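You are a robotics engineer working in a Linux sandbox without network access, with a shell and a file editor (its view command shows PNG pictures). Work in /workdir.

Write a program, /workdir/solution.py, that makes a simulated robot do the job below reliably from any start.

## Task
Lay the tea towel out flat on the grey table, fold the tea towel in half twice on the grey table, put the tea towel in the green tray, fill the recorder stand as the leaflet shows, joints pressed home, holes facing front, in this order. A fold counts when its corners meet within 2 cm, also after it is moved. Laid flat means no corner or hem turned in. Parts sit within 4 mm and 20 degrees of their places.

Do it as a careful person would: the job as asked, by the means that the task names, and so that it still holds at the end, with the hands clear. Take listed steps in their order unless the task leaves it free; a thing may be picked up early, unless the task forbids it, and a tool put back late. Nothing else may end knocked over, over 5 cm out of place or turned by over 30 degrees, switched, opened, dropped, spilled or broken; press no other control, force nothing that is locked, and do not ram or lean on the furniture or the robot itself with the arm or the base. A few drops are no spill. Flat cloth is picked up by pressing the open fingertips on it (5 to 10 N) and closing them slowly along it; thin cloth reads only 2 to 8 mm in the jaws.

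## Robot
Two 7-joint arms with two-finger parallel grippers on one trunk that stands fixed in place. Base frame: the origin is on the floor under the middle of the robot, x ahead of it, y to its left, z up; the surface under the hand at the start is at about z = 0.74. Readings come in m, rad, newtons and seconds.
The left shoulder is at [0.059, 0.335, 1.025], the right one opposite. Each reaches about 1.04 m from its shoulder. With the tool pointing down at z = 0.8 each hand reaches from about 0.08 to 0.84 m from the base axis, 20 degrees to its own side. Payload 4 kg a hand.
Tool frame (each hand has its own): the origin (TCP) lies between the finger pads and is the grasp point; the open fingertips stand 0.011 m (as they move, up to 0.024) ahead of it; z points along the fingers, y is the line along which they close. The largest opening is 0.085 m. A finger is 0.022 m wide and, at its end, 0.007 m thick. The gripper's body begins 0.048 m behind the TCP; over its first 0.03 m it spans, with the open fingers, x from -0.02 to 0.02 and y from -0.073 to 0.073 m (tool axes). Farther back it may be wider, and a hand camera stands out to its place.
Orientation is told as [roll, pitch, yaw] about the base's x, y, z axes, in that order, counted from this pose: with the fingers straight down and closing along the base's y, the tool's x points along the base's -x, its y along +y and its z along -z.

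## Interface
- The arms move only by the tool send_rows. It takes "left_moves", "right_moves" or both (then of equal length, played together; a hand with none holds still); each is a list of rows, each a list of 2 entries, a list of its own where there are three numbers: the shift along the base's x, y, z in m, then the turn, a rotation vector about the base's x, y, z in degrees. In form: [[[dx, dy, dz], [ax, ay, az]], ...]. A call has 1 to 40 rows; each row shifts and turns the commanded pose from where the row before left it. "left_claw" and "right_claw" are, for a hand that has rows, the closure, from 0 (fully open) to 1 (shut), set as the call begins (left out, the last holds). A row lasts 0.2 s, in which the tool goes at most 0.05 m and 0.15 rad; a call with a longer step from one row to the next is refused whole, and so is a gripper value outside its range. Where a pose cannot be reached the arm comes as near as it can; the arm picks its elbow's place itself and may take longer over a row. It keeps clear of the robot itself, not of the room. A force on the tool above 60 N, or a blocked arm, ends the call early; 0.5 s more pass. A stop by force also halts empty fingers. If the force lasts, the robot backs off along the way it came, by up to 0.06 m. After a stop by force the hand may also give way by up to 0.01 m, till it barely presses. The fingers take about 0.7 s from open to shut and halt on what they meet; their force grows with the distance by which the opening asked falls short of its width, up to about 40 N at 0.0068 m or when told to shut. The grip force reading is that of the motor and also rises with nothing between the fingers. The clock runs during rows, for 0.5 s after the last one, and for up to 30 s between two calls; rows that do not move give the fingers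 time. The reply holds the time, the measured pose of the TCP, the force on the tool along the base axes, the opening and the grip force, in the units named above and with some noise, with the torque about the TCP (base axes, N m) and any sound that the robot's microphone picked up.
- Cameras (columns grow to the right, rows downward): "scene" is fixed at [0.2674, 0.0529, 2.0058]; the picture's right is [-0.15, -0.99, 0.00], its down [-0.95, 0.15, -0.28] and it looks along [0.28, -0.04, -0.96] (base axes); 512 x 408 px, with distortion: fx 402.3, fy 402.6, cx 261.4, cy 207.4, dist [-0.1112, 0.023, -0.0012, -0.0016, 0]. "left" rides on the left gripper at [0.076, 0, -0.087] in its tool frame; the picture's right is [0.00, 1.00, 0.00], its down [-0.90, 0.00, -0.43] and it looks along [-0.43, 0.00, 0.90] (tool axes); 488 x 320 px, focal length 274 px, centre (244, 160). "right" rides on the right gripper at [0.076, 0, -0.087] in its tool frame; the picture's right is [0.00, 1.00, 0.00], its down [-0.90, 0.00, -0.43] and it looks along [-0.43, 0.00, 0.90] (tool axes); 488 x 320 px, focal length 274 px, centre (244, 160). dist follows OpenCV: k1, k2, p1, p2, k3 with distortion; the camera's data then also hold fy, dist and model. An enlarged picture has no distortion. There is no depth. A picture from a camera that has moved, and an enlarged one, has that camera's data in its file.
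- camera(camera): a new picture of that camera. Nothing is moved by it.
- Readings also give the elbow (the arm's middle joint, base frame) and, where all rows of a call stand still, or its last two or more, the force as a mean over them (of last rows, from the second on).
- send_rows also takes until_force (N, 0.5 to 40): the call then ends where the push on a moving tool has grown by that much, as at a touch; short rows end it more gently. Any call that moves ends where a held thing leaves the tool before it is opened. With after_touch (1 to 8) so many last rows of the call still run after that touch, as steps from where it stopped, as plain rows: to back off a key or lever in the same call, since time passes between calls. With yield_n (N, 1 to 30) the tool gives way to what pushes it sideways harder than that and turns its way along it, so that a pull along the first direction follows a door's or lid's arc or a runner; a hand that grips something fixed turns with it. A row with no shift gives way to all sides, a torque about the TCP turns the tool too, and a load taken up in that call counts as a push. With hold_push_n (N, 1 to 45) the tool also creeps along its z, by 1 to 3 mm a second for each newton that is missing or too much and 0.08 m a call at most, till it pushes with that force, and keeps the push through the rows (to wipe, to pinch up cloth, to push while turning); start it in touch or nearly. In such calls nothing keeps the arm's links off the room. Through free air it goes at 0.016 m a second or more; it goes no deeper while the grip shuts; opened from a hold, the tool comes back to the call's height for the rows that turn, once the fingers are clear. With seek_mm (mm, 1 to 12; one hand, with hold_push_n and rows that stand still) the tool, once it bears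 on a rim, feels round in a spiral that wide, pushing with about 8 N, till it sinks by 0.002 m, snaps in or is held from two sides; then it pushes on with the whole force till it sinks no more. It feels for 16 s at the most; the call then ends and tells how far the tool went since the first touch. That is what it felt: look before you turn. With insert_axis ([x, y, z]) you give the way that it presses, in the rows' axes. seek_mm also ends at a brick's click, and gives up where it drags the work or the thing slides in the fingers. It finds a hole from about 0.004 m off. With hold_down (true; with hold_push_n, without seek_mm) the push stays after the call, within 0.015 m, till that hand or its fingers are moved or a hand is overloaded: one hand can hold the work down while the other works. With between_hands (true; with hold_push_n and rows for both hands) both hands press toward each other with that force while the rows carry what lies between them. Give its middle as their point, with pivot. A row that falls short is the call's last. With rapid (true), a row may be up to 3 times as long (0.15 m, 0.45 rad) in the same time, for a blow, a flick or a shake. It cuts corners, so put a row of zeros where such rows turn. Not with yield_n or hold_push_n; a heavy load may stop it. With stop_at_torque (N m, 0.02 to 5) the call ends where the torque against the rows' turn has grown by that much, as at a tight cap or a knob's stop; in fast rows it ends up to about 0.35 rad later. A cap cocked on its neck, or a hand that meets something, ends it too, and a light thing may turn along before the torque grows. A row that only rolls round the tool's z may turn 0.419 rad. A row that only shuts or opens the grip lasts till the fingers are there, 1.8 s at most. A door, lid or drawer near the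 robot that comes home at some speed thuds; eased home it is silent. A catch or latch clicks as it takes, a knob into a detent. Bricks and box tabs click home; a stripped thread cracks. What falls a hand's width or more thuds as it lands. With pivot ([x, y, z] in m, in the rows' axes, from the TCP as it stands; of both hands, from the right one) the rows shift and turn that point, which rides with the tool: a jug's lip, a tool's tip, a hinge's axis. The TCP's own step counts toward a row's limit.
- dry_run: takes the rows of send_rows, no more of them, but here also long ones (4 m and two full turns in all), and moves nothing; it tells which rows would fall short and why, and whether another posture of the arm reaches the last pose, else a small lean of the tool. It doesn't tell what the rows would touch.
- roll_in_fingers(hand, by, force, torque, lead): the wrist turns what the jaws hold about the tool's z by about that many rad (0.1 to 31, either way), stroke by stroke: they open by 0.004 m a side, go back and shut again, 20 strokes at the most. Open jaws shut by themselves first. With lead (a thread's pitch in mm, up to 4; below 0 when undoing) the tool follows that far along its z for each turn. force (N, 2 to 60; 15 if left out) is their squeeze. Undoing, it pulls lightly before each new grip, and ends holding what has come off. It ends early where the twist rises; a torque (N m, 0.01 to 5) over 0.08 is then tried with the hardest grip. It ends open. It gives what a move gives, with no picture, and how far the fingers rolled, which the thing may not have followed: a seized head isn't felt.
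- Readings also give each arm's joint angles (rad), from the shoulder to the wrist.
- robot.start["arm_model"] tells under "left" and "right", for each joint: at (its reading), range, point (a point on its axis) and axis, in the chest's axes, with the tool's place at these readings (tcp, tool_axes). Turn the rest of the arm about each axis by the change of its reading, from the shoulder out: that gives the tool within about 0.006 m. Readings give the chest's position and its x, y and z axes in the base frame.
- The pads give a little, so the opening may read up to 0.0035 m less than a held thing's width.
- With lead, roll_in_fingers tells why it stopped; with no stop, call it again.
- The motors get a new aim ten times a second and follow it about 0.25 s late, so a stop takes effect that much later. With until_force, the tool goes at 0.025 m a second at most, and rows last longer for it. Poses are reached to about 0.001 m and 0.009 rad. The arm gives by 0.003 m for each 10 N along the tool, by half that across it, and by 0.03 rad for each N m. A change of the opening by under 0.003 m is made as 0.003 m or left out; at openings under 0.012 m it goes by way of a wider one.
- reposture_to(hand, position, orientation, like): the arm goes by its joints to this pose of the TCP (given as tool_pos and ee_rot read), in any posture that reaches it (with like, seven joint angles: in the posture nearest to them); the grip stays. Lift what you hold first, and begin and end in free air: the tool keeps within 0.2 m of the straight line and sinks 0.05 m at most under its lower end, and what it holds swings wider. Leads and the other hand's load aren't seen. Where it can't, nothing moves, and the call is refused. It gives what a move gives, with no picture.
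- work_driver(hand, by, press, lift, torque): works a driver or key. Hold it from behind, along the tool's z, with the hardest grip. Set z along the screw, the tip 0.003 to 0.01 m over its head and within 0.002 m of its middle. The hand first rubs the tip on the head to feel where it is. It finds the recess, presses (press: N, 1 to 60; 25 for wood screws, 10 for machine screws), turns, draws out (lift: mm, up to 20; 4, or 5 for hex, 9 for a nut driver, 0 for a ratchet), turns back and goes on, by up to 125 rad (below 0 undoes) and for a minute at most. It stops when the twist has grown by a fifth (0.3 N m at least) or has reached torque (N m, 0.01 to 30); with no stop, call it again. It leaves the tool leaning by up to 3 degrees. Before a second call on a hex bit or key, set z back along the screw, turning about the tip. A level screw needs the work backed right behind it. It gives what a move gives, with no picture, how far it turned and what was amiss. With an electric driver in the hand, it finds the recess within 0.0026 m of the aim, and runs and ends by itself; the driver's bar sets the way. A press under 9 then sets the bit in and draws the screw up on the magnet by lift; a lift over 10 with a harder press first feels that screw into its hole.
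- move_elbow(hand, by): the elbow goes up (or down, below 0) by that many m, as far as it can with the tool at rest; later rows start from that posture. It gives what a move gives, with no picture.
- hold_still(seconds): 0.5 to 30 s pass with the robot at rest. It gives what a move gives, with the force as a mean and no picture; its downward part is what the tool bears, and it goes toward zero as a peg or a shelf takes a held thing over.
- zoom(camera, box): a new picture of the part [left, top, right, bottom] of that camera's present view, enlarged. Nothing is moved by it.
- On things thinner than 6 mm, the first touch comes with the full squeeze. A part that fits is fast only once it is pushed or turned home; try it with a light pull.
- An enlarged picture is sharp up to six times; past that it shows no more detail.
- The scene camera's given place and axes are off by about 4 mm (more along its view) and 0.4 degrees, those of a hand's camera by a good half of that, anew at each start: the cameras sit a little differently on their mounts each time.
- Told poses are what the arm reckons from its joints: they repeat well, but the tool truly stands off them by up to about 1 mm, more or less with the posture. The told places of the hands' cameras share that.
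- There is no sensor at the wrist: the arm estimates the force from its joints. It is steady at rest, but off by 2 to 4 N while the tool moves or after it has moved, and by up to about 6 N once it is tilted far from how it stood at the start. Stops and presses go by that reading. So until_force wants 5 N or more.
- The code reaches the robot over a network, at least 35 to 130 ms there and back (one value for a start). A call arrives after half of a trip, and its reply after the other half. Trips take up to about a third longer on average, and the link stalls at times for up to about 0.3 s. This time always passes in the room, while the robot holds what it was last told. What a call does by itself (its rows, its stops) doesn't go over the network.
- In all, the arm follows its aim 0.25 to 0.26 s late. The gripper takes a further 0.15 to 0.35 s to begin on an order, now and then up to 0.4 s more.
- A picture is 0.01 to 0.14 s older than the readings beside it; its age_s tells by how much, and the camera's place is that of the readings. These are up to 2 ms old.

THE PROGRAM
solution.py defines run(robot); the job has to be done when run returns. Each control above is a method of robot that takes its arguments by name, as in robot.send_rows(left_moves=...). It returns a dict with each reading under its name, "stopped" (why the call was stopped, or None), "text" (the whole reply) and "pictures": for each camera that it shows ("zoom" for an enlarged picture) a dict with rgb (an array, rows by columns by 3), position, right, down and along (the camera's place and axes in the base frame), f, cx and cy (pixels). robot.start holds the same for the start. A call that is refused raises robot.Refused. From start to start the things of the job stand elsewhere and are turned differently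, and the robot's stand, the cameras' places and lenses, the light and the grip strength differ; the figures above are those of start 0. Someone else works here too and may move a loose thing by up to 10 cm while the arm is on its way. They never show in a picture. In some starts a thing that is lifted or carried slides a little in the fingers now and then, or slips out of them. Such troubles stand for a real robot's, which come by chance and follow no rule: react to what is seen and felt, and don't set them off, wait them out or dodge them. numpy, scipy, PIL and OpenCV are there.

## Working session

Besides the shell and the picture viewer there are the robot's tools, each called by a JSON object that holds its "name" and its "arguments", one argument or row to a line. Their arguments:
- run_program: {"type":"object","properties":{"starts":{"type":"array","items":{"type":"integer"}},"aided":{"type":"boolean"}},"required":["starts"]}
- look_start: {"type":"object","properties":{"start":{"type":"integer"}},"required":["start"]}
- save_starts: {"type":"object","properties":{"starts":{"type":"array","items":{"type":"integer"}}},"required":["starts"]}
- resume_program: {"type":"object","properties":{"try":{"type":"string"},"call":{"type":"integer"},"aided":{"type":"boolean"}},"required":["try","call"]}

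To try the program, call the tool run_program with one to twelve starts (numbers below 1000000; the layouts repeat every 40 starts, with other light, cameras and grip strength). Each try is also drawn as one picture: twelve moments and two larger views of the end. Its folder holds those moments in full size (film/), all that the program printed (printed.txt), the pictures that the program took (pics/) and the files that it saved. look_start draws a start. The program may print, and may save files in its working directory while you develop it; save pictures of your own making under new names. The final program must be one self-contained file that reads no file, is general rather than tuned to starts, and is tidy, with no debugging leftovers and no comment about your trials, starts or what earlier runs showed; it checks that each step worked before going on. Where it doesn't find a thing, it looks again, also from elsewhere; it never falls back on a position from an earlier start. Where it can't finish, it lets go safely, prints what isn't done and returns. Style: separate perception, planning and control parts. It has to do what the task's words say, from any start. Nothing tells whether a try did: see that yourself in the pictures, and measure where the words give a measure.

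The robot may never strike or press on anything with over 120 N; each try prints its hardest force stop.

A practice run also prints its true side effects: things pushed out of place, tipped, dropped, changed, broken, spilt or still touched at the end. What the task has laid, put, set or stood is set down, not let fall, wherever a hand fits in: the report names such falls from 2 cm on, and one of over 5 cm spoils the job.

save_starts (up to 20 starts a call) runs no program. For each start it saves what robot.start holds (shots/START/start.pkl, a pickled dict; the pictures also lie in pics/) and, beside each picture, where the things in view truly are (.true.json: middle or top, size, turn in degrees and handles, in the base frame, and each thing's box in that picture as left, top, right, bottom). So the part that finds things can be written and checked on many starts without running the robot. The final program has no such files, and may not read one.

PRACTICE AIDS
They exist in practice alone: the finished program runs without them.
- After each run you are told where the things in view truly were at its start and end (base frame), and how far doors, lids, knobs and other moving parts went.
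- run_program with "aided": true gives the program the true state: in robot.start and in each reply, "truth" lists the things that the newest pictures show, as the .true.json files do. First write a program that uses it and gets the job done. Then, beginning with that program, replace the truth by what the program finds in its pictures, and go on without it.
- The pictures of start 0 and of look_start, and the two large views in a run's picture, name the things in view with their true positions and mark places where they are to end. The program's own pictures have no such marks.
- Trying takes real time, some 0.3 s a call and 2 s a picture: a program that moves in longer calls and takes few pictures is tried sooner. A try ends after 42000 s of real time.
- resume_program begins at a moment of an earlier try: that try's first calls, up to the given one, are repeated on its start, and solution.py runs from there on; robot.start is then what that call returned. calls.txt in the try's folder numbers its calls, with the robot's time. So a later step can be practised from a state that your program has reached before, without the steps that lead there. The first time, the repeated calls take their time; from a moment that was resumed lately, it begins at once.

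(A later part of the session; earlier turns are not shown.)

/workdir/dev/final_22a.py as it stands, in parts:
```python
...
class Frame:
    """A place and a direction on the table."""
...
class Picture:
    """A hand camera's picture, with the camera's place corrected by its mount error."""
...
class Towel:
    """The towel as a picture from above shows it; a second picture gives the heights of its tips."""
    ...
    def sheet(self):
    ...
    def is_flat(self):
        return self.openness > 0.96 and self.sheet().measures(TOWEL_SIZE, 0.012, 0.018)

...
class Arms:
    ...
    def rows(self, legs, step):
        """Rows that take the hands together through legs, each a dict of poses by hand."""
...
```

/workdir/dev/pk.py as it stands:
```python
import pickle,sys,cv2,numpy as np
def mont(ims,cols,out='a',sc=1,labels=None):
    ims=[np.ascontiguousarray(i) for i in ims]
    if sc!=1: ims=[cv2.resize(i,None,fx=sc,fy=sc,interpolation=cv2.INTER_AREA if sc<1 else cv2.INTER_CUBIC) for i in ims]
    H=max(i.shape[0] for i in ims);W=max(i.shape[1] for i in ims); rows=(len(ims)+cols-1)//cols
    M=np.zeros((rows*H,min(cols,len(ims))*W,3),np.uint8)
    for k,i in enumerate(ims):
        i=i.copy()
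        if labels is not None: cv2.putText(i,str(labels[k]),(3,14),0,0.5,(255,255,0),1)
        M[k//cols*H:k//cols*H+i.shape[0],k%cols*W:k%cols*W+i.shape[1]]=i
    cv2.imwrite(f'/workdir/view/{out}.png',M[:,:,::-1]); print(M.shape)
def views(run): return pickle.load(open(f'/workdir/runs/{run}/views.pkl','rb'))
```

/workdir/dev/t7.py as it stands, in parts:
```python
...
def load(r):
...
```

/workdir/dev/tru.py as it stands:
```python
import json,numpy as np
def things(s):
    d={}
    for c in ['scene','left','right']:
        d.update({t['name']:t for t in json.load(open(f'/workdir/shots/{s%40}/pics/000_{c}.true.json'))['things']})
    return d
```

{"name": "run_program", "arguments": {
  "starts": [322,325,337,346,347,348,349,351,355,356,358,359],
  "aided": false
}}

```text
start 322: the program ran to its end; ended at 1405 s after 618 calls; force stops 0; side effects: none; picture: runs/111_start322/film.png
truly, at the start (base frame, m): tea towel middle [0.608, 0.016, 0.758], its own corners [[0.493, -0.013, 0.751], [0.583, 0.015, 0.741], [0.744, -0.058, 0.761], [0.621, 0.126, 0.742]], 28% lying open; grey table top [0.638, -0.04, 0.74], turned -93.0 degrees; towel tray top [0.503, 0.26, 0.744], turned -89.0 degrees; recorder stand middle [0.48, -0.257, 0.765], turned -102.0 degrees; cleaning rod middle [0.624, -0.471, 0.855], turned -83.0 degrees; cream foot joint middle [0.423, -0.434, 0.781], turned -83.0 degrees; red foot joint middle [0.368, -0.51, 0.781], turned -83.0 degrees; blue foot joint middle [0.35, -0.423, 0.781], turned 162.0 degrees; cream middle joint middle [0.495, -0.494, 0.835], turned -83.0 degrees; cream head joint middle [0.55, -0.418, 0.811], turned -83.0 degrees; red middle joint middle [0.558, -0.486, 0.835], turned -83.0 degrees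; red head joint middle [0.486, -0.426, 0.811], turned -83.0 degrees; blue middle joint middle [0.613, -0.411, 0.835], turned -83.0 degrees; blue head joint middle [0.431, -0.502, 0.811], turned -83.0 degrees; drying board middle [0.49, -0.46, 0.759], turned -83.0 degrees; green tray middle [0.503, 0.26, 0.755], turned -89.0 degrees
truly, at the end (base frame, m): tea towel middle [0.493, 0.278, 0.748], its own corners [[0.395, 0.337, 0.748], [0.392, 0.333, 0.749], [0.392, 0.331, 0.75], [0.389, 0.332, 0.745]], 26% lying open; grey table top [0.638, -0.04, 0.74], turned -93.0 degrees; towel tray top [0.503, 0.26, 0.744], turned -89.0 degrees; recorder stand middle [0.48, -0.257, 0.765], turned -102.0 degrees; cleaning rod middle [0.592, -0.281, 0.861], turned -83.0 degrees; cream foot joint middle [0.377, -0.235, 0.787], turned -102.0 degrees; red foot joint middle [0.45, -0.251, 0.787], turned -101.0 degrees; blue foot joint middle [0.525, -0.267, 0.787], turned -107.0 degrees; cream middle joint middle [0.378, -0.235, 0.888], turned -103.0 degrees; cream head joint middle [0.378, -0.235, 1.019], turned -104.0 degrees; red middle joint middle [0.45, -0.251, 0.888], turned -102.0 degrees; red head joint middle [0.45, -0.251, 1.019], turned -103.0 degrees; blue middle joint middle [0.525, -0.267, 0.888], turned -104.0 degrees; blue head joint middle [0.524, -0.267, 1.019], turned -110.0 degrees; drying board middle [0.49, -0.46, 0.759], turned -83.0 degrees; green tray middle [0.503, 0.26, 0.755], turned -89.0 degrees

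start 325: the program ran to its end; ended at 1326 s after 605 calls; force stops 0; side effects: none; picture: runs/111_start325/film.png
truly, at the start (base frame, m): tea towel middle [0.756, -0.057, 0.756], its own corners [[0.641, -0.057, 0.765], [0.737, -0.11, 0.742], [0.881, -0.117, 0.748], [0.752, -0.005, 0.741]], 30% lying open; grey table top [0.739, -0.061, 0.74], turned -90.0 degrees; towel tray top [0.678, 0.249, 0.744], turned -85.0 degrees; recorder stand middle [0.633, -0.21, 0.765], turned -71.0 degrees; cleaning rod middle [0.747, -0.485, 0.855], turned -95.0 degrees; cream foot joint middle [0.558, -0.407, 0.781], turned -95.0 degrees; red foot joint middle [0.488, -0.469, 0.781], turned -95.0 degrees; blue foot joint middle [0.477, -0.416, 0.781], turned 141.0 degrees; cream middle joint middle [0.616, -0.48, 0.835], turned -95.0 degrees; cream head joint middle [0.686, -0.418, 0.811], turned -95.0 degrees; red middle joint middle [0.68, -0.486, 0.835], turned -95.0 degrees; red head joint middle [0.622, -0.413, 0.811], turned -95.0 degrees; blue middle joint middle [0.749, -0.424, 0.835], turned -95.0 degrees; blue head joint middle [0.552, -0.475, 0.811], turned -95.0 degrees; green tray middle [0.678, 0.249, 0.755], turned -85.0 degrees; drying board middle [0.619, -0.446, 0.759], turned -95.0 degrees
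truly, at the end (base frame, m): tea towel middle [0.671, 0.25, 0.748], its own corners [[0.574, 0.316, 0.748], [0.572, 0.314, 0.749], [0.571, 0.303, 0.752], [0.572, 0.312, 0.745]], 26% lying open; grey table top [0.739, -0.061, 0.74], turned -90.0 degrees; towel tray top [0.678, 0.248, 0.744], turned -85.0 degrees; recorder stand middle [0.633, -0.21, 0.765], turned -71.0 degrees; cleaning rod middle [0.734, -0.18, 0.861], turned -94.0 degrees; cream foot joint middle [0.533, -0.243, 0.787], turned -72.0 degrees; red foot joint middle [0.604, -0.219, 0.787], turned -77.0 degrees; blue foot joint middle [0.675, -0.196, 0.787], turned -73.0 degrees; cream middle joint middle [0.533, -0.243, 0.888], turned -73.0 degrees; cream head joint middle [0.533, -0.243, 1.019], turned -72.0 degrees; red middle joint middle [0.604, -0.219, 0.888], turned -66.0 degrees; red head joint middle [0.604, -0.219, 1.019], turned -70.0 degrees; blue middle joint middle [0.675, -0.196, 0.888], turned -73.0 degrees; blue head joint middle [0.675, -0.196, 1.019], turned -73.0 degrees; drying board middle [0.619, -0.446, 0.759], turned -95.0 degrees

start 337: the program ran to its end; ended at 2706 s after 1182 calls; force stops 0; side effects: none; picture: runs/111_start337/film.png
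truly, at the start (base frame, m): tea towel middle [0.715, -0.043, 0.758], its own corners [[0.623, -0.118, 0.75], [0.679, -0.055, 0.741], [0.857, -0.073, 0.763], [0.68, 0.064, 0.741]], 26% lying open; towel tray top [0.741, 0.332, 0.744], turned -108.0 degrees; recorder stand middle [0.641, -0.19, 0.765], turned -98.0 degrees; cleaning rod middle [0.767, -0.416, 0.855], turned -95.0 degrees; cream foot joint middle [0.578, -0.337, 0.781], turned -95.0 degrees; red foot joint middle [0.508, -0.399, 0.781], turned -95.0 degrees; blue foot joint middle [0.514, -0.332, 0.781], turned -95.0 degrees; cream middle joint middle [0.636, -0.411, 0.835], turned -95.0 degrees; cream head joint middle [0.706, -0.348, 0.811], turned -95.0 degrees; red middle joint middle [0.7, -0.416, 0.835], turned -95.0 degrees; red head joint middle [0.642, -0.343, 0.811], turned -95.0 degrees; blue middle joint middle [0.769, -0.354, 0.835], turned -95.0 degrees; blue head joint middle [0.572, -0.405, 0.811], turned -95.0 degrees; drying board middle [0.639, -0.377, 0.759], turned -95.0 degrees; leaflet middle [0.906, -0.421, 0.873], turned -96.0 degrees
truly, at the end (base frame, m): tea towel middle [0.654, 0.024, 0.744], its own corners [[0.478, 0.188, 0.741], [0.457, -0.08, 0.755], [0.825, -0.039, 0.743], [0.863, 0.123, 0.755]], 84% lying open; grey table top [0.748, -0.027, 0.74], turned -97.0 degrees; towel tray top [0.741, 0.33, 0.744], turned -108.0 degrees; recorder stand middle [0.641, -0.19, 0.765], turned -98.0 degrees; cleaning rod middle [0.751, -0.208, 0.861], turned -96.0 degrees; cream foot joint middle [0.537, -0.175, 0.787], turned -99.0 degrees; red foot joint middle [0.611, -0.186, 0.787], turned -103.0 degrees; blue foot joint middle [0.685, -0.197, 0.787], turned -106.0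 degrees; cream middle joint middle [0.537, -0.175, 0.888], turned -99.0 degrees; cream head joint middle [0.538, -0.175, 1.019], turned -104.0 degrees; red middle joint middle [0.611, -0.186, 0.888], turned -99.0 degrees; red head joint middle [0.611, -0.186, 1.019], turned -98.0 degrees; blue middle joint middle [0.685, -0.196, 0.888], turned -101.0 degrees; blue head joint middle [0.685, -0.197, 1.019], turned -99.0 degrees; drying board middle [0.639, -0.377, 0.759], turned -95.0 degrees
Not done: the towel does not lie folded in the tray (the towel does not lie flat)

start 346: the program ran to its end; ended at 1171 s after 509 calls; force stops 0; side effects: none; picture: runs/111_start346/film.png
truly, at the start (base frame, m): tea towel middle [0.594, -0.059, 0.758], its own corners [[0.498, -0.119, 0.75], [0.563, -0.065, 0.741], [0.744, -0.102, 0.752], [0.569, 0.063, 0.741]], 27% lying open; grey table top [0.648, -0.029, 0.74], turned -93.0 degrees; towel tray top [0.622, 0.302, 0.744], turned -73.0 degrees; recorder stand middle [0.564, -0.237, 0.765], turned -66.0 degrees; cleaning rod middle [0.613, -0.478, 0.855], turned -97.0 degrees; cream foot joint middle [0.427, -0.393, 0.781], turned -97.0 degrees; red foot joint middle [0.34, -0.468, 0.781], turned -101.0 degrees; blue foot joint middle [0.352, -0.366, 0.781], turned 40.0 degrees; cream middle joint middle [0.482, -0.468, 0.835], turned -97.0 degrees; cream head joint middle [0.554, -0.408, 0.811], turned -97.0 degrees; red middle joint middle [0.546, -0.476, 0.835], turned -97.0 degrees; red head joint middle [0.491, -0.401, 0.811], turned -97.0 degrees; blue middle joint middle [0.618, -0.416, 0.835], turned -97.0 degrees; blue head joint middle [0.419, -0.46, 0.811], turned -97.0 degrees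; drying board middle [0.487, -0.434, 0.759], turned -97.0 degrees; leaflet middle [0.838, -0.273, 0.873], turned -93.0 degrees
truly, at the end (base frame, m): tea towel middle [0.609, 0.306, 0.747], its own corners [[0.498, 0.349, 0.747], [0.501, 0.346, 0.748], [0.5, 0.341, 0.749], [0.499, 0.346, 0.745]], 27% lying open; grey table top [0.648, -0.029, 0.74], turned -93.0 degrees; towel tray top [0.621, 0.302, 0.744], turned -73.0 degrees; recorder stand middle [0.564, -0.237, 0.765], turned -66.0 degrees; cleaning rod middle [0.668, -0.198, 0.861], turned -99.0 degrees; cream foot joint middle [0.468, -0.281, 0.787], turned -66.0 degrees; red foot joint middle [0.537, -0.25, 0.787], turned -66.0 degrees; blue foot joint middle [0.605, -0.219, 0.787], turned -65.0 degrees; cream middle joint middle [0.468, -0.281, 0.888], turned -67.0 degrees; cream head joint middle [0.468, -0.281, 1.019], turned -67.0 degrees; red middle joint middle [0.537, -0.25, 0.888], turned -68.0 degrees; red head joint middle [0.537, -0.25, 1.019], turned -68.0 degrees; blue middle joint middle [0.605, -0.219, 0.888], turned -67.0 degrees; blue head joint middle [0.605, -0.219, 1.019], turned -68.0 degrees; drying board middle [0.487, -0.434, 0.759], turned -97.0 degrees; green tray middle [0.621, 0.302, 0.755], turned -73.0 degrees

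start 347: the program ran to its end; ended at 1501 s after 637 calls; force stops 0; side effects: none; picture: runs/111_start347/film.png
truly, at the start (base frame, m): tea towel middle [0.597, 0.019, 0.754], its own corners [[0.463, 0.029, 0.741], [0.566, 0.014, 0.741], [0.761, -0.032, 0.741], [0.592, 0.138, 0.741]], 32% lying open; grey table top [0.583, 0.001, 0.74], turned -96.0 degrees; towel tray top [0.62, 0.377, 0.744], turned -71.0 degrees; recorder stand middle [0.512, -0.255, 0.765], turned -95.0 degrees; cleaning rod middle [0.55, -0.403, 0.855], turned -87.0 degrees; cream foot joint middle [0.352, -0.353, 0.781], turned -87.0 degrees; red foot joint middle [0.292, -0.425, 0.781], turned -87.0 degrees; blue foot joint middle [0.29, -0.377, 0.781], turned 8.0 degrees; cream middle joint middle [0.42, -0.417, 0.835], turned -87.0 degrees; cream head joint middle [0.48, -0.346, 0.811], turned -87.0 degrees; red middle joint middle [0.484, -0.413, 0.835], turned -87.0 degrees; red head joint middle [0.416, -0.349, 0.811], turned -87.0 degrees; blue middle joint middle [0.544, -0.342, 0.835], turned -87.0 degrees; blue head joint middle [0.356, -0.421, 0.811], turned -87.0 degrees; drying board middle [0.418, -0.383, 0.759], turned -87.0 degrees; leaflet middle [0.756, -0.375, 0.873], turned -96.0 degrees
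truly, at the end (base frame, m): tea towel middle [0.62, 0.378, 0.748], its own corners [[0.508, 0.419, 0.746], [0.508, 0.41, 0.748], [0.512, 0.41, 0.75], [0.506, 0.417, 0.745]], 26% lying open; grey table top [0.583, 0.001, 0.74], turned -96.0 degrees; towel tray top [0.621, 0.376, 0.744], turned -71.0 degrees; recorder stand middle [0.512, -0.255, 0.765], turned -95.0 degrees; cleaning rod middle [0.623, -0.266, 0.861], turned -87.0 degrees; cream foot joint middle [0.408, -0.245, 0.787], turned -96.0 degrees; red foot joint middle [0.482, -0.253, 0.787], turned -97.0 degrees; blue foot joint middle [0.558, -0.26, 0.787], turned -94.0 degrees; cream middle joint middle [0.408, -0.245, 0.888], turned -97.0 degrees; cream head joint middle [0.408, -0.245, 1.019], turned -97.0 degrees; red middle joint middle [0.482, -0.253, 0.888], turned -96.0 degrees; red head joint middle [0.482, -0.253, 1.019], turned -97.0 degrees; blue middle joint middle [0.558, -0.26, 0.888], turned -95.0 degrees; blue head joint middle [0.558, -0.26, 1.019], turned -95.0 degrees; drying board middle [0.417, -0.383, 0.759], turned -87.0 degrees; green tray middle [0.621, 0.376, 0.755], turned -71.0 degrees

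start 348: the program ran to its end; ended at 1027 s after 474 calls; force stops 0; side effects: none; picture: runs/111_start348/film.png
truly, at the start (base frame, m): tea towel middle [0.574, 0.069, 0.756], its own corners [[0.44, 0.043, 0.741], [0.543, 0.059, 0.741], [0.746, 0.05, 0.761], [0.536, 0.198, 0.741]], 33% lying open; grey table top [0.677, 0.065, 0.74], turned -86.0 degrees; towel tray top [0.616, 0.463, 0.744], turned -96.0 degrees; recorder stand middle [0.531, -0.13, 0.765], turned -81.0 degrees; cleaning rod middle [0.709, -0.373, 0.855], turned -100.0 degrees; cream foot joint middle [0.527, -0.28, 0.781], turned -100.0 degrees; red foot joint middle [0.453, -0.337, 0.781], turned -100.0 degrees; blue foot joint middle [0.48, -0.256, 0.781], turned 165.0 degrees; cream middle joint middle [0.579, -0.358, 0.835], turned -100.0 degrees; cream head joint middle [0.653, -0.302, 0.811], turned -100.0 degrees; red middle joint middle [0.642, -0.369, 0.835], turned -100.0 degrees; red head joint middle [0.59, -0.291, 0.811], turned -100.0 degrees; blue middle joint middle [0.716, -0.312, 0.835], turned -100.0 degrees; blue head joint middle [0.516, -0.348, 0.811], turned -100.0 degrees; drying board middle [0.585, -0.325, 0.759], turned -100.0 degrees; green tray middle [0.616, 0.463, 0.755], turned -96.0 degrees
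truly, at the end (base frame, m): tea towel middle [0.611, 0.48, 0.747], its own corners [[0.516, 0.552, 0.747], [0.517, 0.551, 0.748], [0.516, 0.541, 0.75], [0.516, 0.55, 0.745]], 26% lying open; grey table top [0.677, 0.065, 0.74], turned -86.0 degrees; towel tray top [0.615, 0.46, 0.744], turned -96.0 degrees; recorder stand middle [0.532, -0.13, 0.765], turned -81.0 degrees; cleaning rod middle [0.647, -0.107, 0.861], turned -79.0 degrees; cream foot joint middle [0.428, -0.146, 0.787], turned -82.0 degrees; red foot joint middle [0.501, -0.135, 0.787], turned -80.0 degrees; blue foot joint middle [0.576, -0.124, 0.787], turned -80.0 degrees; cream middle joint middle [0.428, -0.146, 0.888], turned -82.0 degrees; cream head joint middle [0.428, -0.146, 1.019], turned -81.0 degrees; red middle joint middle [0.501, -0.134, 0.888], turned -82.0 degrees; red head joint middle [0.501, -0.134, 1.019], turned -82.0 degrees; blue middle joint middle [0.576, -0.124, 0.888], turned -81.0 degrees; blue head joint middle [0.576, -0.124, 1.019], turned -81.0 degrees; drying board middle [0.585, -0.325, 0.759], turned -99.0 degrees; green tray middle [0.615, 0.46, 0.755], turned -96.0 degrees

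start 349: the program ran to its end; ended at 1176 s after 557 calls; force stops 0; side effects: none; picture: runs/111_start349/film.png
truly, at the start (base frame, m): tea towel middle [0.66, 0.038, 0.756], its own corners [[0.544, 0.014, 0.781], [0.626, 0.038, 0.741], [0.81, -0.045, 0.756], [0.673, 0.183, 0.742]], 33% lying open; grey table top [0.632, 0.046, 0.74], turned -93.0 degrees; towel tray top [0.545, 0.413, 0.744], turned -89.0 degrees; recorder stand middle [0.588, -0.085, 0.765], turned -95.0 degrees; cleaning rod middle [0.658, -0.298, 0.855], turned -100.0 degrees; cream foot joint middle [0.478, -0.203, 0.781], turned -100.0 degrees; red foot joint middle [0.402, -0.258, 0.781], turned -100.0 degrees; blue foot joint middle [0.415, -0.191, 0.781], turned -100.0 degrees; cream middle joint middle [0.528, -0.281, 0.835], turned -100.0 degrees; cream head joint middle [0.604, -0.226, 0.811], turned -100.0 degrees; red middle joint middle [0.591, -0.293, 0.835], turned -100.0 degrees; red head joint middle [0.541, -0.214, 0.811], turned -100.0 degrees; blue middle joint middle [0.666, -0.237, 0.835], turned -100.0 degrees; blue head joint middle [0.438, -0.253, 0.766], turned -115.0 degrees; drying board middle [0.534, -0.248, 0.759], turned -100.0 degrees; green tray middle [0.545, 0.413, 0.755], turned -89.0 degrees
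truly, at the end (base frame, m): tea towel middle [0.537, 0.42, 0.747], its own corners [[0.439, 0.484, 0.747], [0.442, 0.488, 0.747], [0.443, 0.484, 0.749], [0.435, 0.484, 0.745]], 27% lying open; grey table top [0.632, 0.046, 0.74], turned -93.0 degrees; towel tray top [0.545, 0.411, 0.744], turned -89.0 degrees; recorder stand middle [0.588, -0.084, 0.765], turned -95.0 degrees; cream foot joint middle [0.483, -0.076, 0.787], turned -94.0 degrees; red foot joint middle [0.558, -0.082, 0.787], turned -95.0 degrees; blue foot joint middle [0.633, -0.089, 0.787], turned -95.0 degrees; cream middle joint middle [0.483, -0.076, 0.888], turned -95.0 degrees; cream head joint middle [0.484, -0.076, 1.019], turned -94.0 degrees; red middle joint middle [0.558, -0.082, 0.888], turned -94.0 degrees; red head joint middle [0.557, -0.082, 1.019], turned -97.0 degrees; blue middle joint middle [0.633, -0.089, 0.888], turned -95.0 degrees; blue head joint middle [0.633, -0.089, 1.019], turned -92.0 degrees; green tray middle [0.545, 0.411, 0.755], turned -89.0 degrees; drying board middle [0.534, -0.248, 0.759], turned -100.0 degrees

start 351: the program ran to its end; ended at 1149 s after 499 calls; force stops 0; side effects: none; picture: runs/111_start351/film.png
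truly, at the start (base frame, m): tea towel middle [0.535, -0.052, 0.756], its own corners [[0.415, -0.1, 0.777], [0.504, -0.057, 0.741], [0.709, -0.054, 0.741], [0.49, 0.089, 0.741]], 33% lying open; grey table top [0.626, -0.085, 0.74], turned -91.0 degrees; towel tray top [0.65, 0.268, 0.744], turned -68.0 degrees; recorder stand middle [0.49, -0.316, 0.765], turned -99.0 degrees; cleaning rod middle [0.605, -0.534, 0.855], turned -99.0 degrees; cream foot joint middle [0.422, -0.443, 0.781], turned -99.0 degrees; red foot joint middle [0.348, -0.5, 0.781], turned -99.0 degrees; blue foot joint middle [0.375, -0.421, 0.781], turned -121.0 degrees; cream middle joint middle [0.474, -0.52, 0.835], turned -99.0 degrees; cream head joint middle [0.548, -0.462, 0.811], turned -99.0 degrees; red middle joint middle [0.538, -0.53, 0.835], turned -99.0 degrees; red head joint middle [0.485, -0.453, 0.811], turned -99.0 degrees; blue middle joint middle [0.611, -0.472, 0.835], turned -99.0 degrees; blue head joint middle [0.411, -0.51, 0.811], turned -99.0 degrees; drying board middle [0.48, -0.486, 0.759], turned -99.0 degrees
truly, at the end (base frame, m): tea towel middle [0.638, 0.277, 0.747], its own corners [[0.523, 0.304, 0.746], [0.525, 0.306, 0.75], [0.527, 0.302, 0.751], [0.523, 0.3, 0.745]], 27% lying open; grey table top [0.626, -0.085, 0.74], turned -91.0 degrees; towel tray top [0.649, 0.267, 0.744], turned -69.0 degrees; recorder stand middle [0.49, -0.316, 0.765], turned -99.0 degrees; cleaning rod middle [0.6, -0.34, 0.861], turned -100.0 degrees; cream foot joint middle [0.386, -0.3, 0.787], turned -99.0 degrees; red foot joint middle [0.461, -0.311, 0.787], turned -98.0 degrees; blue foot joint middle [0.534, -0.323, 0.787], turned -99.0 degrees; cream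 middle joint middle [0.386, -0.3, 0.888], turned -99.0 degrees; cream head joint middle [0.386, -0.3, 1.019], turned -99.0 degrees; red middle joint middle [0.461, -0.311, 0.888], turned -99.0 degrees; red head joint middle [0.461, -0.311, 1.019], turned -99.0 degrees; blue middle joint middle [0.534, -0.323, 0.888], turned -99.0 degrees; blue head joint middle [0.534, -0.323, 1.019], turned -98.0 degrees; drying board middle [0.479, -0.486, 0.759], turned -99.0 degrees

start 355: the program ran to its end; ended at 1055 s after 490 calls; force stops 0; side effects: none; picture: runs/111_start355/film.png
truly, at the start (base frame, m): tea towel middle [0.619, -0.064, 0.758], its own corners [[0.492, -0.058, 0.741], [0.583, -0.065, 0.741], [0.761, -0.094, 0.741], [0.565, 0.038, 0.741]], 28% lying open; grey table top [0.716, -0.125, 0.74], turned -94.0 degrees; towel tray top [0.702, 0.23, 0.744], turned -87.0 degrees; recorder stand middle [0.579, -0.269, 0.765], turned -106.0 degrees; cleaning rod middle [0.722, -0.556, 0.855], turned -118.0 degrees; cream foot joint middle [0.596, -0.402, 0.781], turned 147.0 degrees; red foot joint middle [0.49, -0.441, 0.781], turned -118.0 degrees; blue foot joint middle [0.54, -0.37, 0.781], turned 173.0 degrees; cream middle joint middle [0.604, -0.501, 0.835], turned -118.0 degrees; cream head joint middle [0.692, -0.47, 0.811], turned -118.0 degrees; red middle joint middle [0.66, -0.53, 0.835], turned -118.0 degrees; red head joint middle [0.635, -0.441, 0.811], turned -118.0 degrees; blue middle joint middle [0.749, -0.5, 0.835], turned -118.0 degrees; blue head joint middle [0.547, -0.471, 0.811], turned -118.0 degrees; drying board middle [0.62, -0.471, 0.759], turned -118.0 degrees
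truly, at the end (base frame, m): tea towel middle [0.693, 0.245, 0.748], its own corners [[0.596, 0.314, 0.746], [0.598, 0.312, 0.748], [0.594, 0.303, 0.749], [0.595, 0.311, 0.745]], 26% lying open; grey table top [0.716, -0.125, 0.74], turned -94.0 degrees; towel tray top [0.701, 0.231, 0.744], turned -87.0 degrees; recorder stand middle [0.579, -0.269, 0.765], turned -106.0 degrees; cleaning rod middle [0.68, -0.303, 0.861], turned -120.0 degrees; cream foot joint middle [0.478, -0.239, 0.787], turned -101.0 degrees; red foot joint middle [0.55, -0.26, 0.787], turned -107.0 degrees; blue foot joint middle [0.622, -0.281, 0.787], turned -104.0 degrees; cream middle joint middle [0.478, -0.239, 0.888], turned -106.0 degrees; cream head joint middle [0.478, -0.239, 1.019], turned -107.0 degrees; red middle joint middle [0.55, -0.26, 0.888], turned -107.0 degrees; red head joint middle [0.55, -0.26, 1.019], turned -106.0 degrees; blue middle joint middle [0.622, -0.281, 0.888], turned -107.0 degrees; blue head joint middle [0.622, -0.281, 1.019], turned -107.0 degrees; drying board middle [0.62, -0.471, 0.759], turned -118.0 degrees

start 356: the program ran to its end; ended at 1097 s after 513 calls; force stops 0; side effects: none; picture: runs/111_start356/film.png
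truly, at the start (base frame, m): tea towel middle [0.486, 0.074, 0.757], its own corners [[0.389, 0.022, 0.755], [0.453, 0.073, 0.741], [0.649, 0.028, 0.761], [0.46, 0.207, 0.741]], 30% lying open; grey table top [0.593, 0.044, 0.74], turned -87.0 degrees; towel tray top [0.472, 0.345, 0.744], turned -96.0 degrees; recorder stand middle [0.474, -0.141, 0.765], turned -117.0 degrees; cleaning rod middle [0.668, -0.444, 0.855], turned -98.0 degrees; cream foot joint middle [0.485, -0.354, 0.781], turned -98.0 degrees; red foot joint middle [0.431, -0.485, 0.754], turned 161.0 degrees; blue foot joint middle [0.422, -0.345, 0.781], turned -98.0 degrees; cream middle joint middle [0.538, -0.431, 0.835], turned -98.0 degrees; cream head joint middle [0.612, -0.373, 0.811], turned -98.0 degrees; red middle joint middle [0.602, -0.44, 0.835], turned -98.0 degrees; red head joint middle [0.548, -0.364, 0.811], turned -98.0 degrees; blue middle joint middle [0.675, -0.382, 0.835], turned -98.0 degrees; blue head joint middle [0.475, -0.422, 0.811], turned -98.0 degrees; drying board middle [0.543, -0.397, 0.759], turned -98.0 degrees; leaflet middle [0.825, -0.277, 0.873], turned -88.0 degrees
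truly, at the end (base frame, m): tea towel middle [0.464, 0.354, 0.747], its own corners [[0.369, 0.428, 0.745], [0.369, 0.424, 0.748], [0.367, 0.416, 0.75], [0.368, 0.423, 0.745]], 27% lying open; grey table top [0.593, 0.044, 0.74], turned -87.0 degrees; towel tray top [0.472, 0.344, 0.744], turned -96.0 degrees; recorder stand middle [0.474, -0.141, 0.765], turned -117.0 degrees; cleaning rod middle [0.574, -0.193, 0.861], turned -98.0 degrees; cream foot joint middle [0.381, -0.093, 0.787], turned -114.0 degrees; red foot joint middle [0.447, -0.128, 0.787], turned -113.0 degrees; blue foot joint middle [0.514, -0.163, 0.787], turned -125.0 degrees; cream middle joint middle [0.381, -0.093, 0.888], turned -117.0 degrees; cream head joint middle [0.381, -0.093, 1.019], turned -118.0 degrees; red middle joint middle [0.447, -0.128, 0.888], turned -118.0 degrees; red head joint middle [0.447, -0.128, 1.019], turned -118.0 degrees; blue middle joint middle [0.514, -0.163, 0.888], turned -119.0 degrees; blue head joint middle [0.513, -0.163, 1.02], turned -121.0 degrees; green tray middle [0.472, 0.344, 0.755], turned -96.0 degrees; drying board middle [0.543, -0.397, 0.759], turned -98.0 degrees

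start 358: the program ran to its end; ended at 1114 s after 502 calls; force stops 0; side effects: none; picture: runs/111_start358/film.png
truly, at the start (base frame, m): tea towel middle [0.609, 0.118, 0.757], its own corners [[0.52, 0.039, 0.754], [0.549, 0.106, 0.741], [0.795, 0.153, 0.767], [0.587, 0.249, 0.741]], 32% lying open; grey table top [0.677, 0.056, 0.74], turned -86.0 degrees; towel tray top [0.632, 0.442, 0.744], turned -84.0 degrees; recorder stand middle [0.586, -0.153, 0.765], turned -90.0 degrees; cleaning rod middle [0.707, -0.348, 0.855], turned -84.0 degrees; cream foot joint middle [0.507, -0.306, 0.781], turned -84.0 degrees; red foot joint middle [0.433, -0.393, 0.781], turned 110.0 degrees; blue foot joint middle [0.443, -0.312, 0.781], turned -84.0 degrees; cream middle joint middle [0.577, -0.367, 0.835], turned -84.0 degrees; cream head joint middle [0.634, -0.293, 0.811], turned -84.0 degrees; red middle joint middle [0.641, -0.361, 0.835], turned -84.0 degrees; red head joint middle [0.571, -0.299, 0.811], turned -84.0 degrees; blue middle joint middle [0.698, -0.287, 0.835], turned -84.0 degrees; blue head joint middle [0.514, -0.373, 0.811], turned -84.0 degrees; drying board middle [0.574, -0.333, 0.759], turned -84.0 degrees
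truly, at the end (base frame, m): tea towel middle [0.62, 0.446, 0.747], its own corners [[0.515, 0.502, 0.745], [0.517, 0.498, 0.751], [0.515, 0.492, 0.752], [0.515, 0.498, 0.745]], 26% lying open; grey table top [0.677, 0.056, 0.74], turned -86.0 degrees; towel tray top [0.632, 0.442, 0.744], turned -84.0 degrees; recorder stand middle [0.586, -0.153, 0.765], turned -90.0 degrees; cleaning rod middle [0.703, -0.148, 0.861], turned -85.0 degrees; cream foot joint middle [0.481, -0.154, 0.787], turned -90.0 degrees; red foot joint middle [0.556, -0.153, 0.787], turned -90.0 degrees; blue foot joint middle [0.63, -0.153, 0.787], turned -95.0 degrees; cream middle joint middle [0.481, -0.153, 0.888], turned -91.0 degrees; cream head joint middle [0.481, -0.153, 1.019], turned -90.0 degrees; red middle joint middle [0.556, -0.153, 0.888], turned -93.0 degrees; red head joint middle [0.556, -0.153, 1.019], turned -91.0 degrees; blue middle joint middle [0.63, -0.153, 0.888], turned -91.0 degrees; blue head joint middle [0.63, -0.153, 1.019], turned -91.0 degrees; drying board middle [0.574, -0.333, 0.759], turned -84.0 degrees; green tray middle [0.632, 0.442, 0.755], turned -84.0 degrees

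start 359: the program ran to its end; ended at 1577 s after 691 calls; force stops 0; side effects: none; picture: runs/111_start359/film.png
truly, at the start (base frame, m): tea towel middle [0.641, 0.069, 0.759], its own corners [[0.533, 0.03, 0.747], [0.609, 0.078, 0.741], [0.795, 0.03, 0.741], [0.612, 0.181, 0.741]], 27% lying open; grey table top [0.662, 0.056, 0.74], turned -87.0 degrees; towel tray top [0.603, 0.361, 0.744], turned -100.0 degrees; recorder stand middle [0.57, -0.14, 0.765], turned -62.0 degrees; cleaning rod middle [0.743, -0.367, 0.855], turned -89.0 degrees; cream foot joint middle [0.531, -0.32, 0.781], turned 139.0 degrees; red foot joint middle [0.485, -0.377, 0.781], turned -89.0 degrees; blue foot joint middle [0.484, -0.309, 0.781], turned -89.0 degrees; cream middle joint middle [0.613, -0.375, 0.835], turned -89.0 degrees; cream head joint middle [0.676, -0.306, 0.811], turned -89.0 degrees; red middle joint middle [0.677, -0.374, 0.835], turned -89.0 degrees; red head joint middle [0.586, -0.309, 0.764], turned 153.0 degrees; blue middle joint middle [0.74, -0.305, 0.835], turned -89.0 degrees; blue head joint middle [0.549, -0.376, 0.811], turned -89.0 degrees; drying board middle [0.612, -0.341, 0.759], turned -89.0 degrees; green tray middle [0.603, 0.361, 0.755], turned -100.0 degrees
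truly, at the end (base frame, m): tea towel middle [0.598, 0.375, 0.748], its own corners [[0.513, 0.452, 0.746], [0.511, 0.45, 0.747], [0.513, 0.451, 0.749], [0.511, 0.451, 0.745]], 26% lying open; grey table top [0.662, 0.056, 0.74], turned -87.0 degrees; towel tray top [0.604, 0.36, 0.744], turned -101.0 degrees; recorder stand middle [0.57, -0.139, 0.765], turned -62.0 degrees; cleaning rod middle [0.674, -0.081, 0.861], turned -88.0 degrees; cream foot joint middle [0.477, -0.189, 0.787], turned -64.0 degrees; red foot joint middle [0.544, -0.154, 0.787], turned -63.0 degrees; blue foot joint middle [0.609, -0.119, 0.787], turned -68.0 degrees; cream middle joint middle [0.477, -0.189, 0.888], turned -64.0 degrees; cream head joint middle [0.477, -0.189, 1.019], turned -64.0 degrees; red middle joint middle [0.544, -0.154, 0.888], turned -64.0 degrees; red head joint middle [0.544, -0.154, 1.019], turned -62.0 degrees; blue middle joint middle [0.609, -0.119, 0.888], turned -58.0 degrees; blue head joint middle [0.609, -0.119, 1.019], turned -61.0 degrees; green tray middle [0.604, 0.36, 0.755], turned -101.0 degrees; drying board middle [0.612, -0.341, 0.759], turned -89.0 degrees
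```

```bash
cd /workdir; ls runs/111_start349 runs/111_start349/film; ls runs/111_start337/pics | wc -l; python - <<'EOF'
import numpy as np, itertools
C={322:[[0.395,0.337,0.748],[0.392,0.333,0.749],[0.392,0.331,0.75],[0.389,0.332,0.745]],325:[[0.574,0.316,0.748],[0.572,0.314,0.749],[0.571,0.303,0.752],[0.572,0.312,0.745]],346:[[0.498,0.349,0.747],[0.501,0.346,0.748],[0.5,0.341,0.749],[0.499,0.346,0.745]],347:[[0.508,0.419,0.746],[0.508,0.41,0.748],[0.512,0.41,0.75],[0.506,0.417,0.745]],348:[[0.516,0.552,0.747],[0.517,0.551,0.748],[0.516,0.541,0.75],[0.516,0.55,0.745]],349:[[0.439,0.484,0.747],[0.442,0.488,0.747],[0.443,0.484,0.749],[0.435,0.484,0.745]],351:[[0.523,0.304,0.746],[0.525,0.306,0.75],[0.527,0.302,0.751],[0.523,0.3,0.745]],355:[[0.596,0.314,0.746],[0.598,0.312,0.748],[0.594,0.303,0.749],[0.595,0.311,0.745]],356:[[0.369,0.428,0.745],[0.369,0.424,0.748],[0.367,0.416,0.75],[0.368,0.423,0.745]],358:[[0.515,0.502,0.745],[0.517,0.498,0.751],[0.515,0.492,0.752],[0.515,0.498,0.745]],359:[[0.513,0.452,0.746],[0.511,0.45,0.747],[0.513,0.451,0.749],[0.511,0.451,0.745]]}
print({k:round(1000*max(np.linalg.norm(np.subtract(a,b)) for a,b in itertools.combinations(v,2))) for k,v in C.items()})
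EOF
```

```text
runs/111_start349:
calls.txt
film
film.png
pics
printed.txt
solution.py

runs/111_start349/film:
00_0s.png
01_48s.png
02_91s.png
03_129s.png
04_187s.png
05_268s.png
06_378s.png
07_537s.png
08_743s.png
09_873s.png
10_1024s.png
11_1176s.png
460
{322: 8, 325: 14, 346: 8, 347: 11, 348: 11, 349: 9, 351: 8, 355: 12, 356: 13, 358: 12, 359: 4}
```

View /workdir/runs/111_start349/film.png

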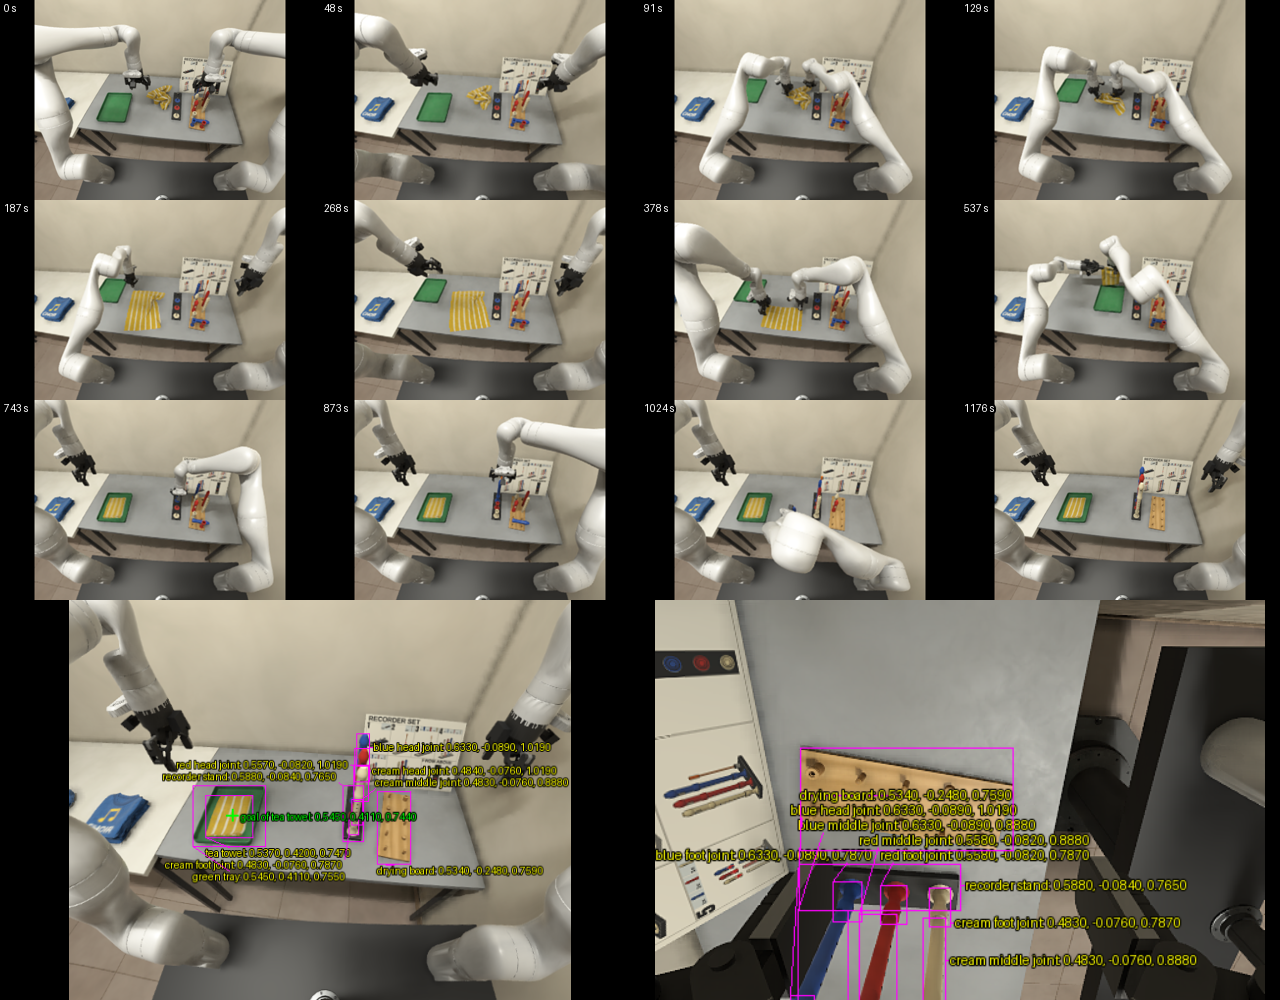

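View /workdir/runs/111_start337/film.png

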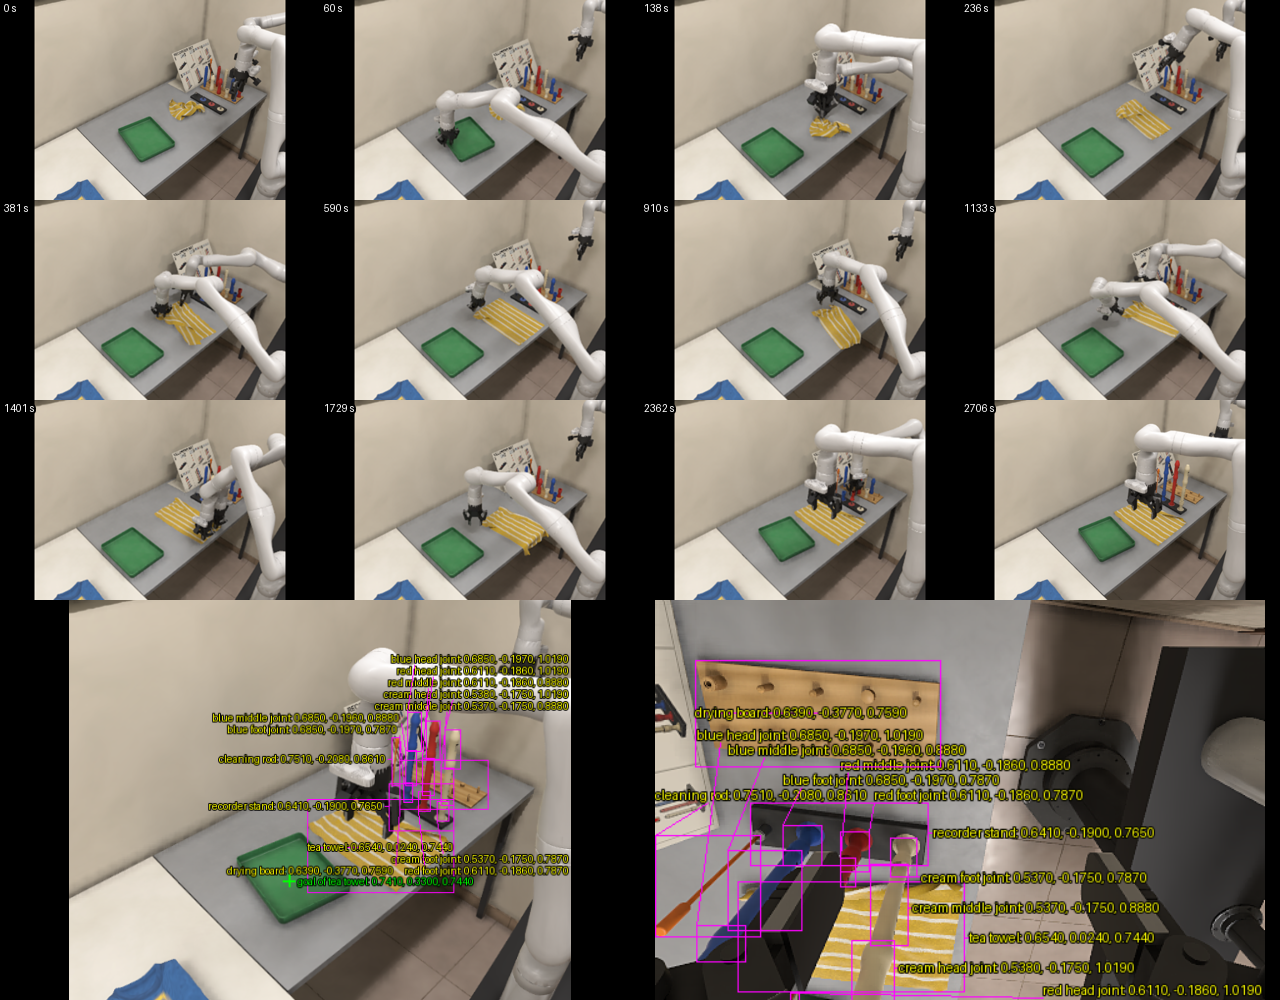

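```bash
cd /workdir; ls runs/111_start349/pics | tail -12; head -5 runs/111_start349/calls.txt | cut -c1-250; grep -n "hold_push_n.\{0,3\}16" runs/111_start349/calls.txt | head -3 | cut -c1-250; cat runs/111_start349/pics/$(ls runs/111_start349/pics | grep json | sed -n 20p) | head -c 700; echo; grep -il "left the tool\|thud\|stopped" runs/111_*/calls.txt; python - <<'EOF'
import sys,glob,cv2; sys.path.insert(0,'dev')
from pk import mont
F=sorted(glob.glob('runs/111_start349/pics/*.png'))[-6:]
mont([cv2.imread(f)[:,:,::-1] for f in F],3,labels=[f.split('/')[-1] for f in F])
EOF
```

```text
590_zoom.json
590_zoom.png
597_zoom.json
597_zoom.png
599_right.json
599_right.png
600_zoom.json
600_zoom.png
609_zoom.json
609_zoom.png
611_zoom.json
611_zoom.png
1 1.8 s reposture_to
2 3.6 s reposture_to
3 5.1 s reposture_to
4 6.6 s reposture_to
5 8.1 s reposture_to
{"position": [0.4572, 0.3241, 1.2405], "right": [0.0008, -0.9601, 0.2795], "down": [-1.0, -0.0001, 0.0027], "along": [-0.0025, -0.2795, -0.9601], "f": 332.2, "cx": 243.4, "cy": 193.7, "age_s": 0.045}
(640, 1464, 3)
```

View /workdir/view/a.png

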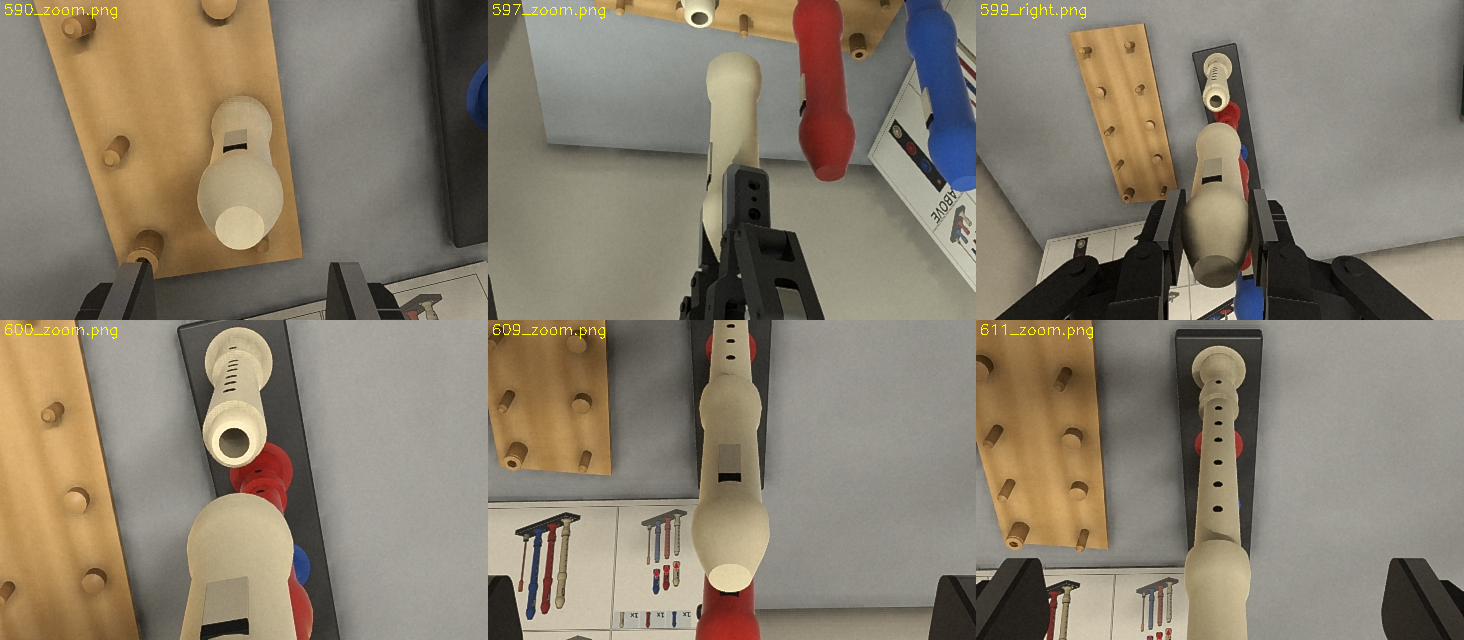

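```bash
cd /workdir; python - <<'EOF'
import sys,glob,cv2,json,numpy as np; sys.path.insert(0,'dev')
from pk import mont
ims=[];L=[]
for f in sorted(glob.glob('runs/111_start349/pics/*.png'))[::-1]:
    c=json.load(open(f[:-3]+'json')); im=cv2.imread(f)[:,:,::-1].copy()
    d=np.array([[.699,-.095,z] for z in (.76,.9)])-c['position']; w=d@c['along']
    uv=np.c_[c['cx']+c['f']*(d@c['right'])/w,c['cy']+c['f']*(d@c['down'])/w]
    side=abs(np.degrees(np.arctan2(d[0,1],d[0,0]))+5)
    if (w>0).all() and (uv>0).all() and (uv<im.shape[1::-1]).all() and side>14:
        cv2.circle(im,tuple(uv[0].astype(int).tolist()),14,(0,255,0),1); ims.append(im); L.append(f.split('/')[-1])
print(L); mont(ims[:3],3,'a',labels=L)
EOF
cd dev; cat > t61.py <<'EOF'
"""the last picture before the first fold in which the towel lies open, for each try of a batch"""
from lay import *; from pk import mont
import json
ims,L=[],[]
for d in sorted(glob.glob(f'/workdir/runs/{sys.argv[1]}_*')):
    best=None; rows=[]
    for f in sorted(glob.glob(d+'/pics/*zoom.png'),key=lambda f:int(f.split('/')[-1].split('_')[0])):
        c=json.load(open(f[:-3]+'json'))
        if c['along'][2]>-.985 or c['position'][2]<1.2: continue
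        c={k:np.array(v) if isinstance(v,list) else v for k,v in c.items()}; c['rgb']=cv2.imread(f)[:,:,::-1].copy()
        t=Towel([Picture(c)],Frame(c['position'][:2]+[.05,0],0))
        if t.area>.005 and t.openness>.9:
            s=t.sheet(); rows.append((f.split('/')[-1][:-9],round(t.openness,2),(1000*s.sides).round().astype(int).tolist(),round(1000*s.fault),t.is_flat())); best=c['rgb']
        if best is not None and t.openness<.3 and rows[-1][-1]: break
    print(d[-3:],rows if '337' in d else rows[-1:],flush=True); ims.append(best); L.append(d[-3:]+' #'+rows[-1][0])
mont(ims,4,'b',.8,L)
EOF
timeout 560 python t61.py 111
```

```text
['564_zoom.png', '554_zoom.png', '553_right.png', '481_zoom.png', '458_zoom.png', '348_zoom.png', '345_zoom.png', '337_zoom.png', '336_right.png', '334_zoom.png', '316_right.png', '298_left.png', '281_left.png', '252_left.png', '147_zoom.png', '145_zoom.png', '130_zoom.png', '114_zoom.png', '101_zoom.png', '068_zoom.png', '052_zoom.png', '050_zoom.png', '047_zoom.png', '026_right.png', '022_right.png', '021_left.png', '011_right.png', '000_right.png']
(320, 1464, 3)Traceback (most recent call last):
  File "/workdir/dev/t61.py", line 11, in <module>
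    t=Towel([Picture(c)],Frame(c['position'][:2]+[.05,0],0))
  File "/workdir/dev/sol.py", line 475, in __init__
    self.yellow = mosaic(pictures, self.grid, 'yellow', z)
                  ~~~~~~^^^^^^^^^^^^^^^^^^^^^^^^^^^^^^^^^^
  File "/workdir/dev/sol.py", line 250, in mosaic
    layers = [p.sample(p.like(name), at_height(grid.points, z)) for p in pictures]
                       ~~~~~~^^^^^^
  File "/workdir/dev/sol.py", line 115, in like
    self.maps[colour] = likeness(colour, self.tones)
                        ~~~~~~~~^^^^^^^^^^^^^^^^^^^^
  File "/workdir/dev/sol.py", line 231, in likeness
    r, b, light = np.moveaxis(tone, -1, 0)
                  ~~~~~~~~~~~^^^^^^^^^^^^^
    source = normalize_axis_tuple(source, a.ndim, 'source')
    axis = tuple(normalize_axis_index(ax, ndim, argname) for ax in axis)
    axis = tuple(normalize_axis_index(ax, ndim, argname) for ax in axis)
                 ~~~~~~~~~~~~~~~~~~~~^^^^^^^^^^^^^^^^^^^
numpy.exceptions.AxisError: source: axis -1 is out of bounds for array of dimension 0
```

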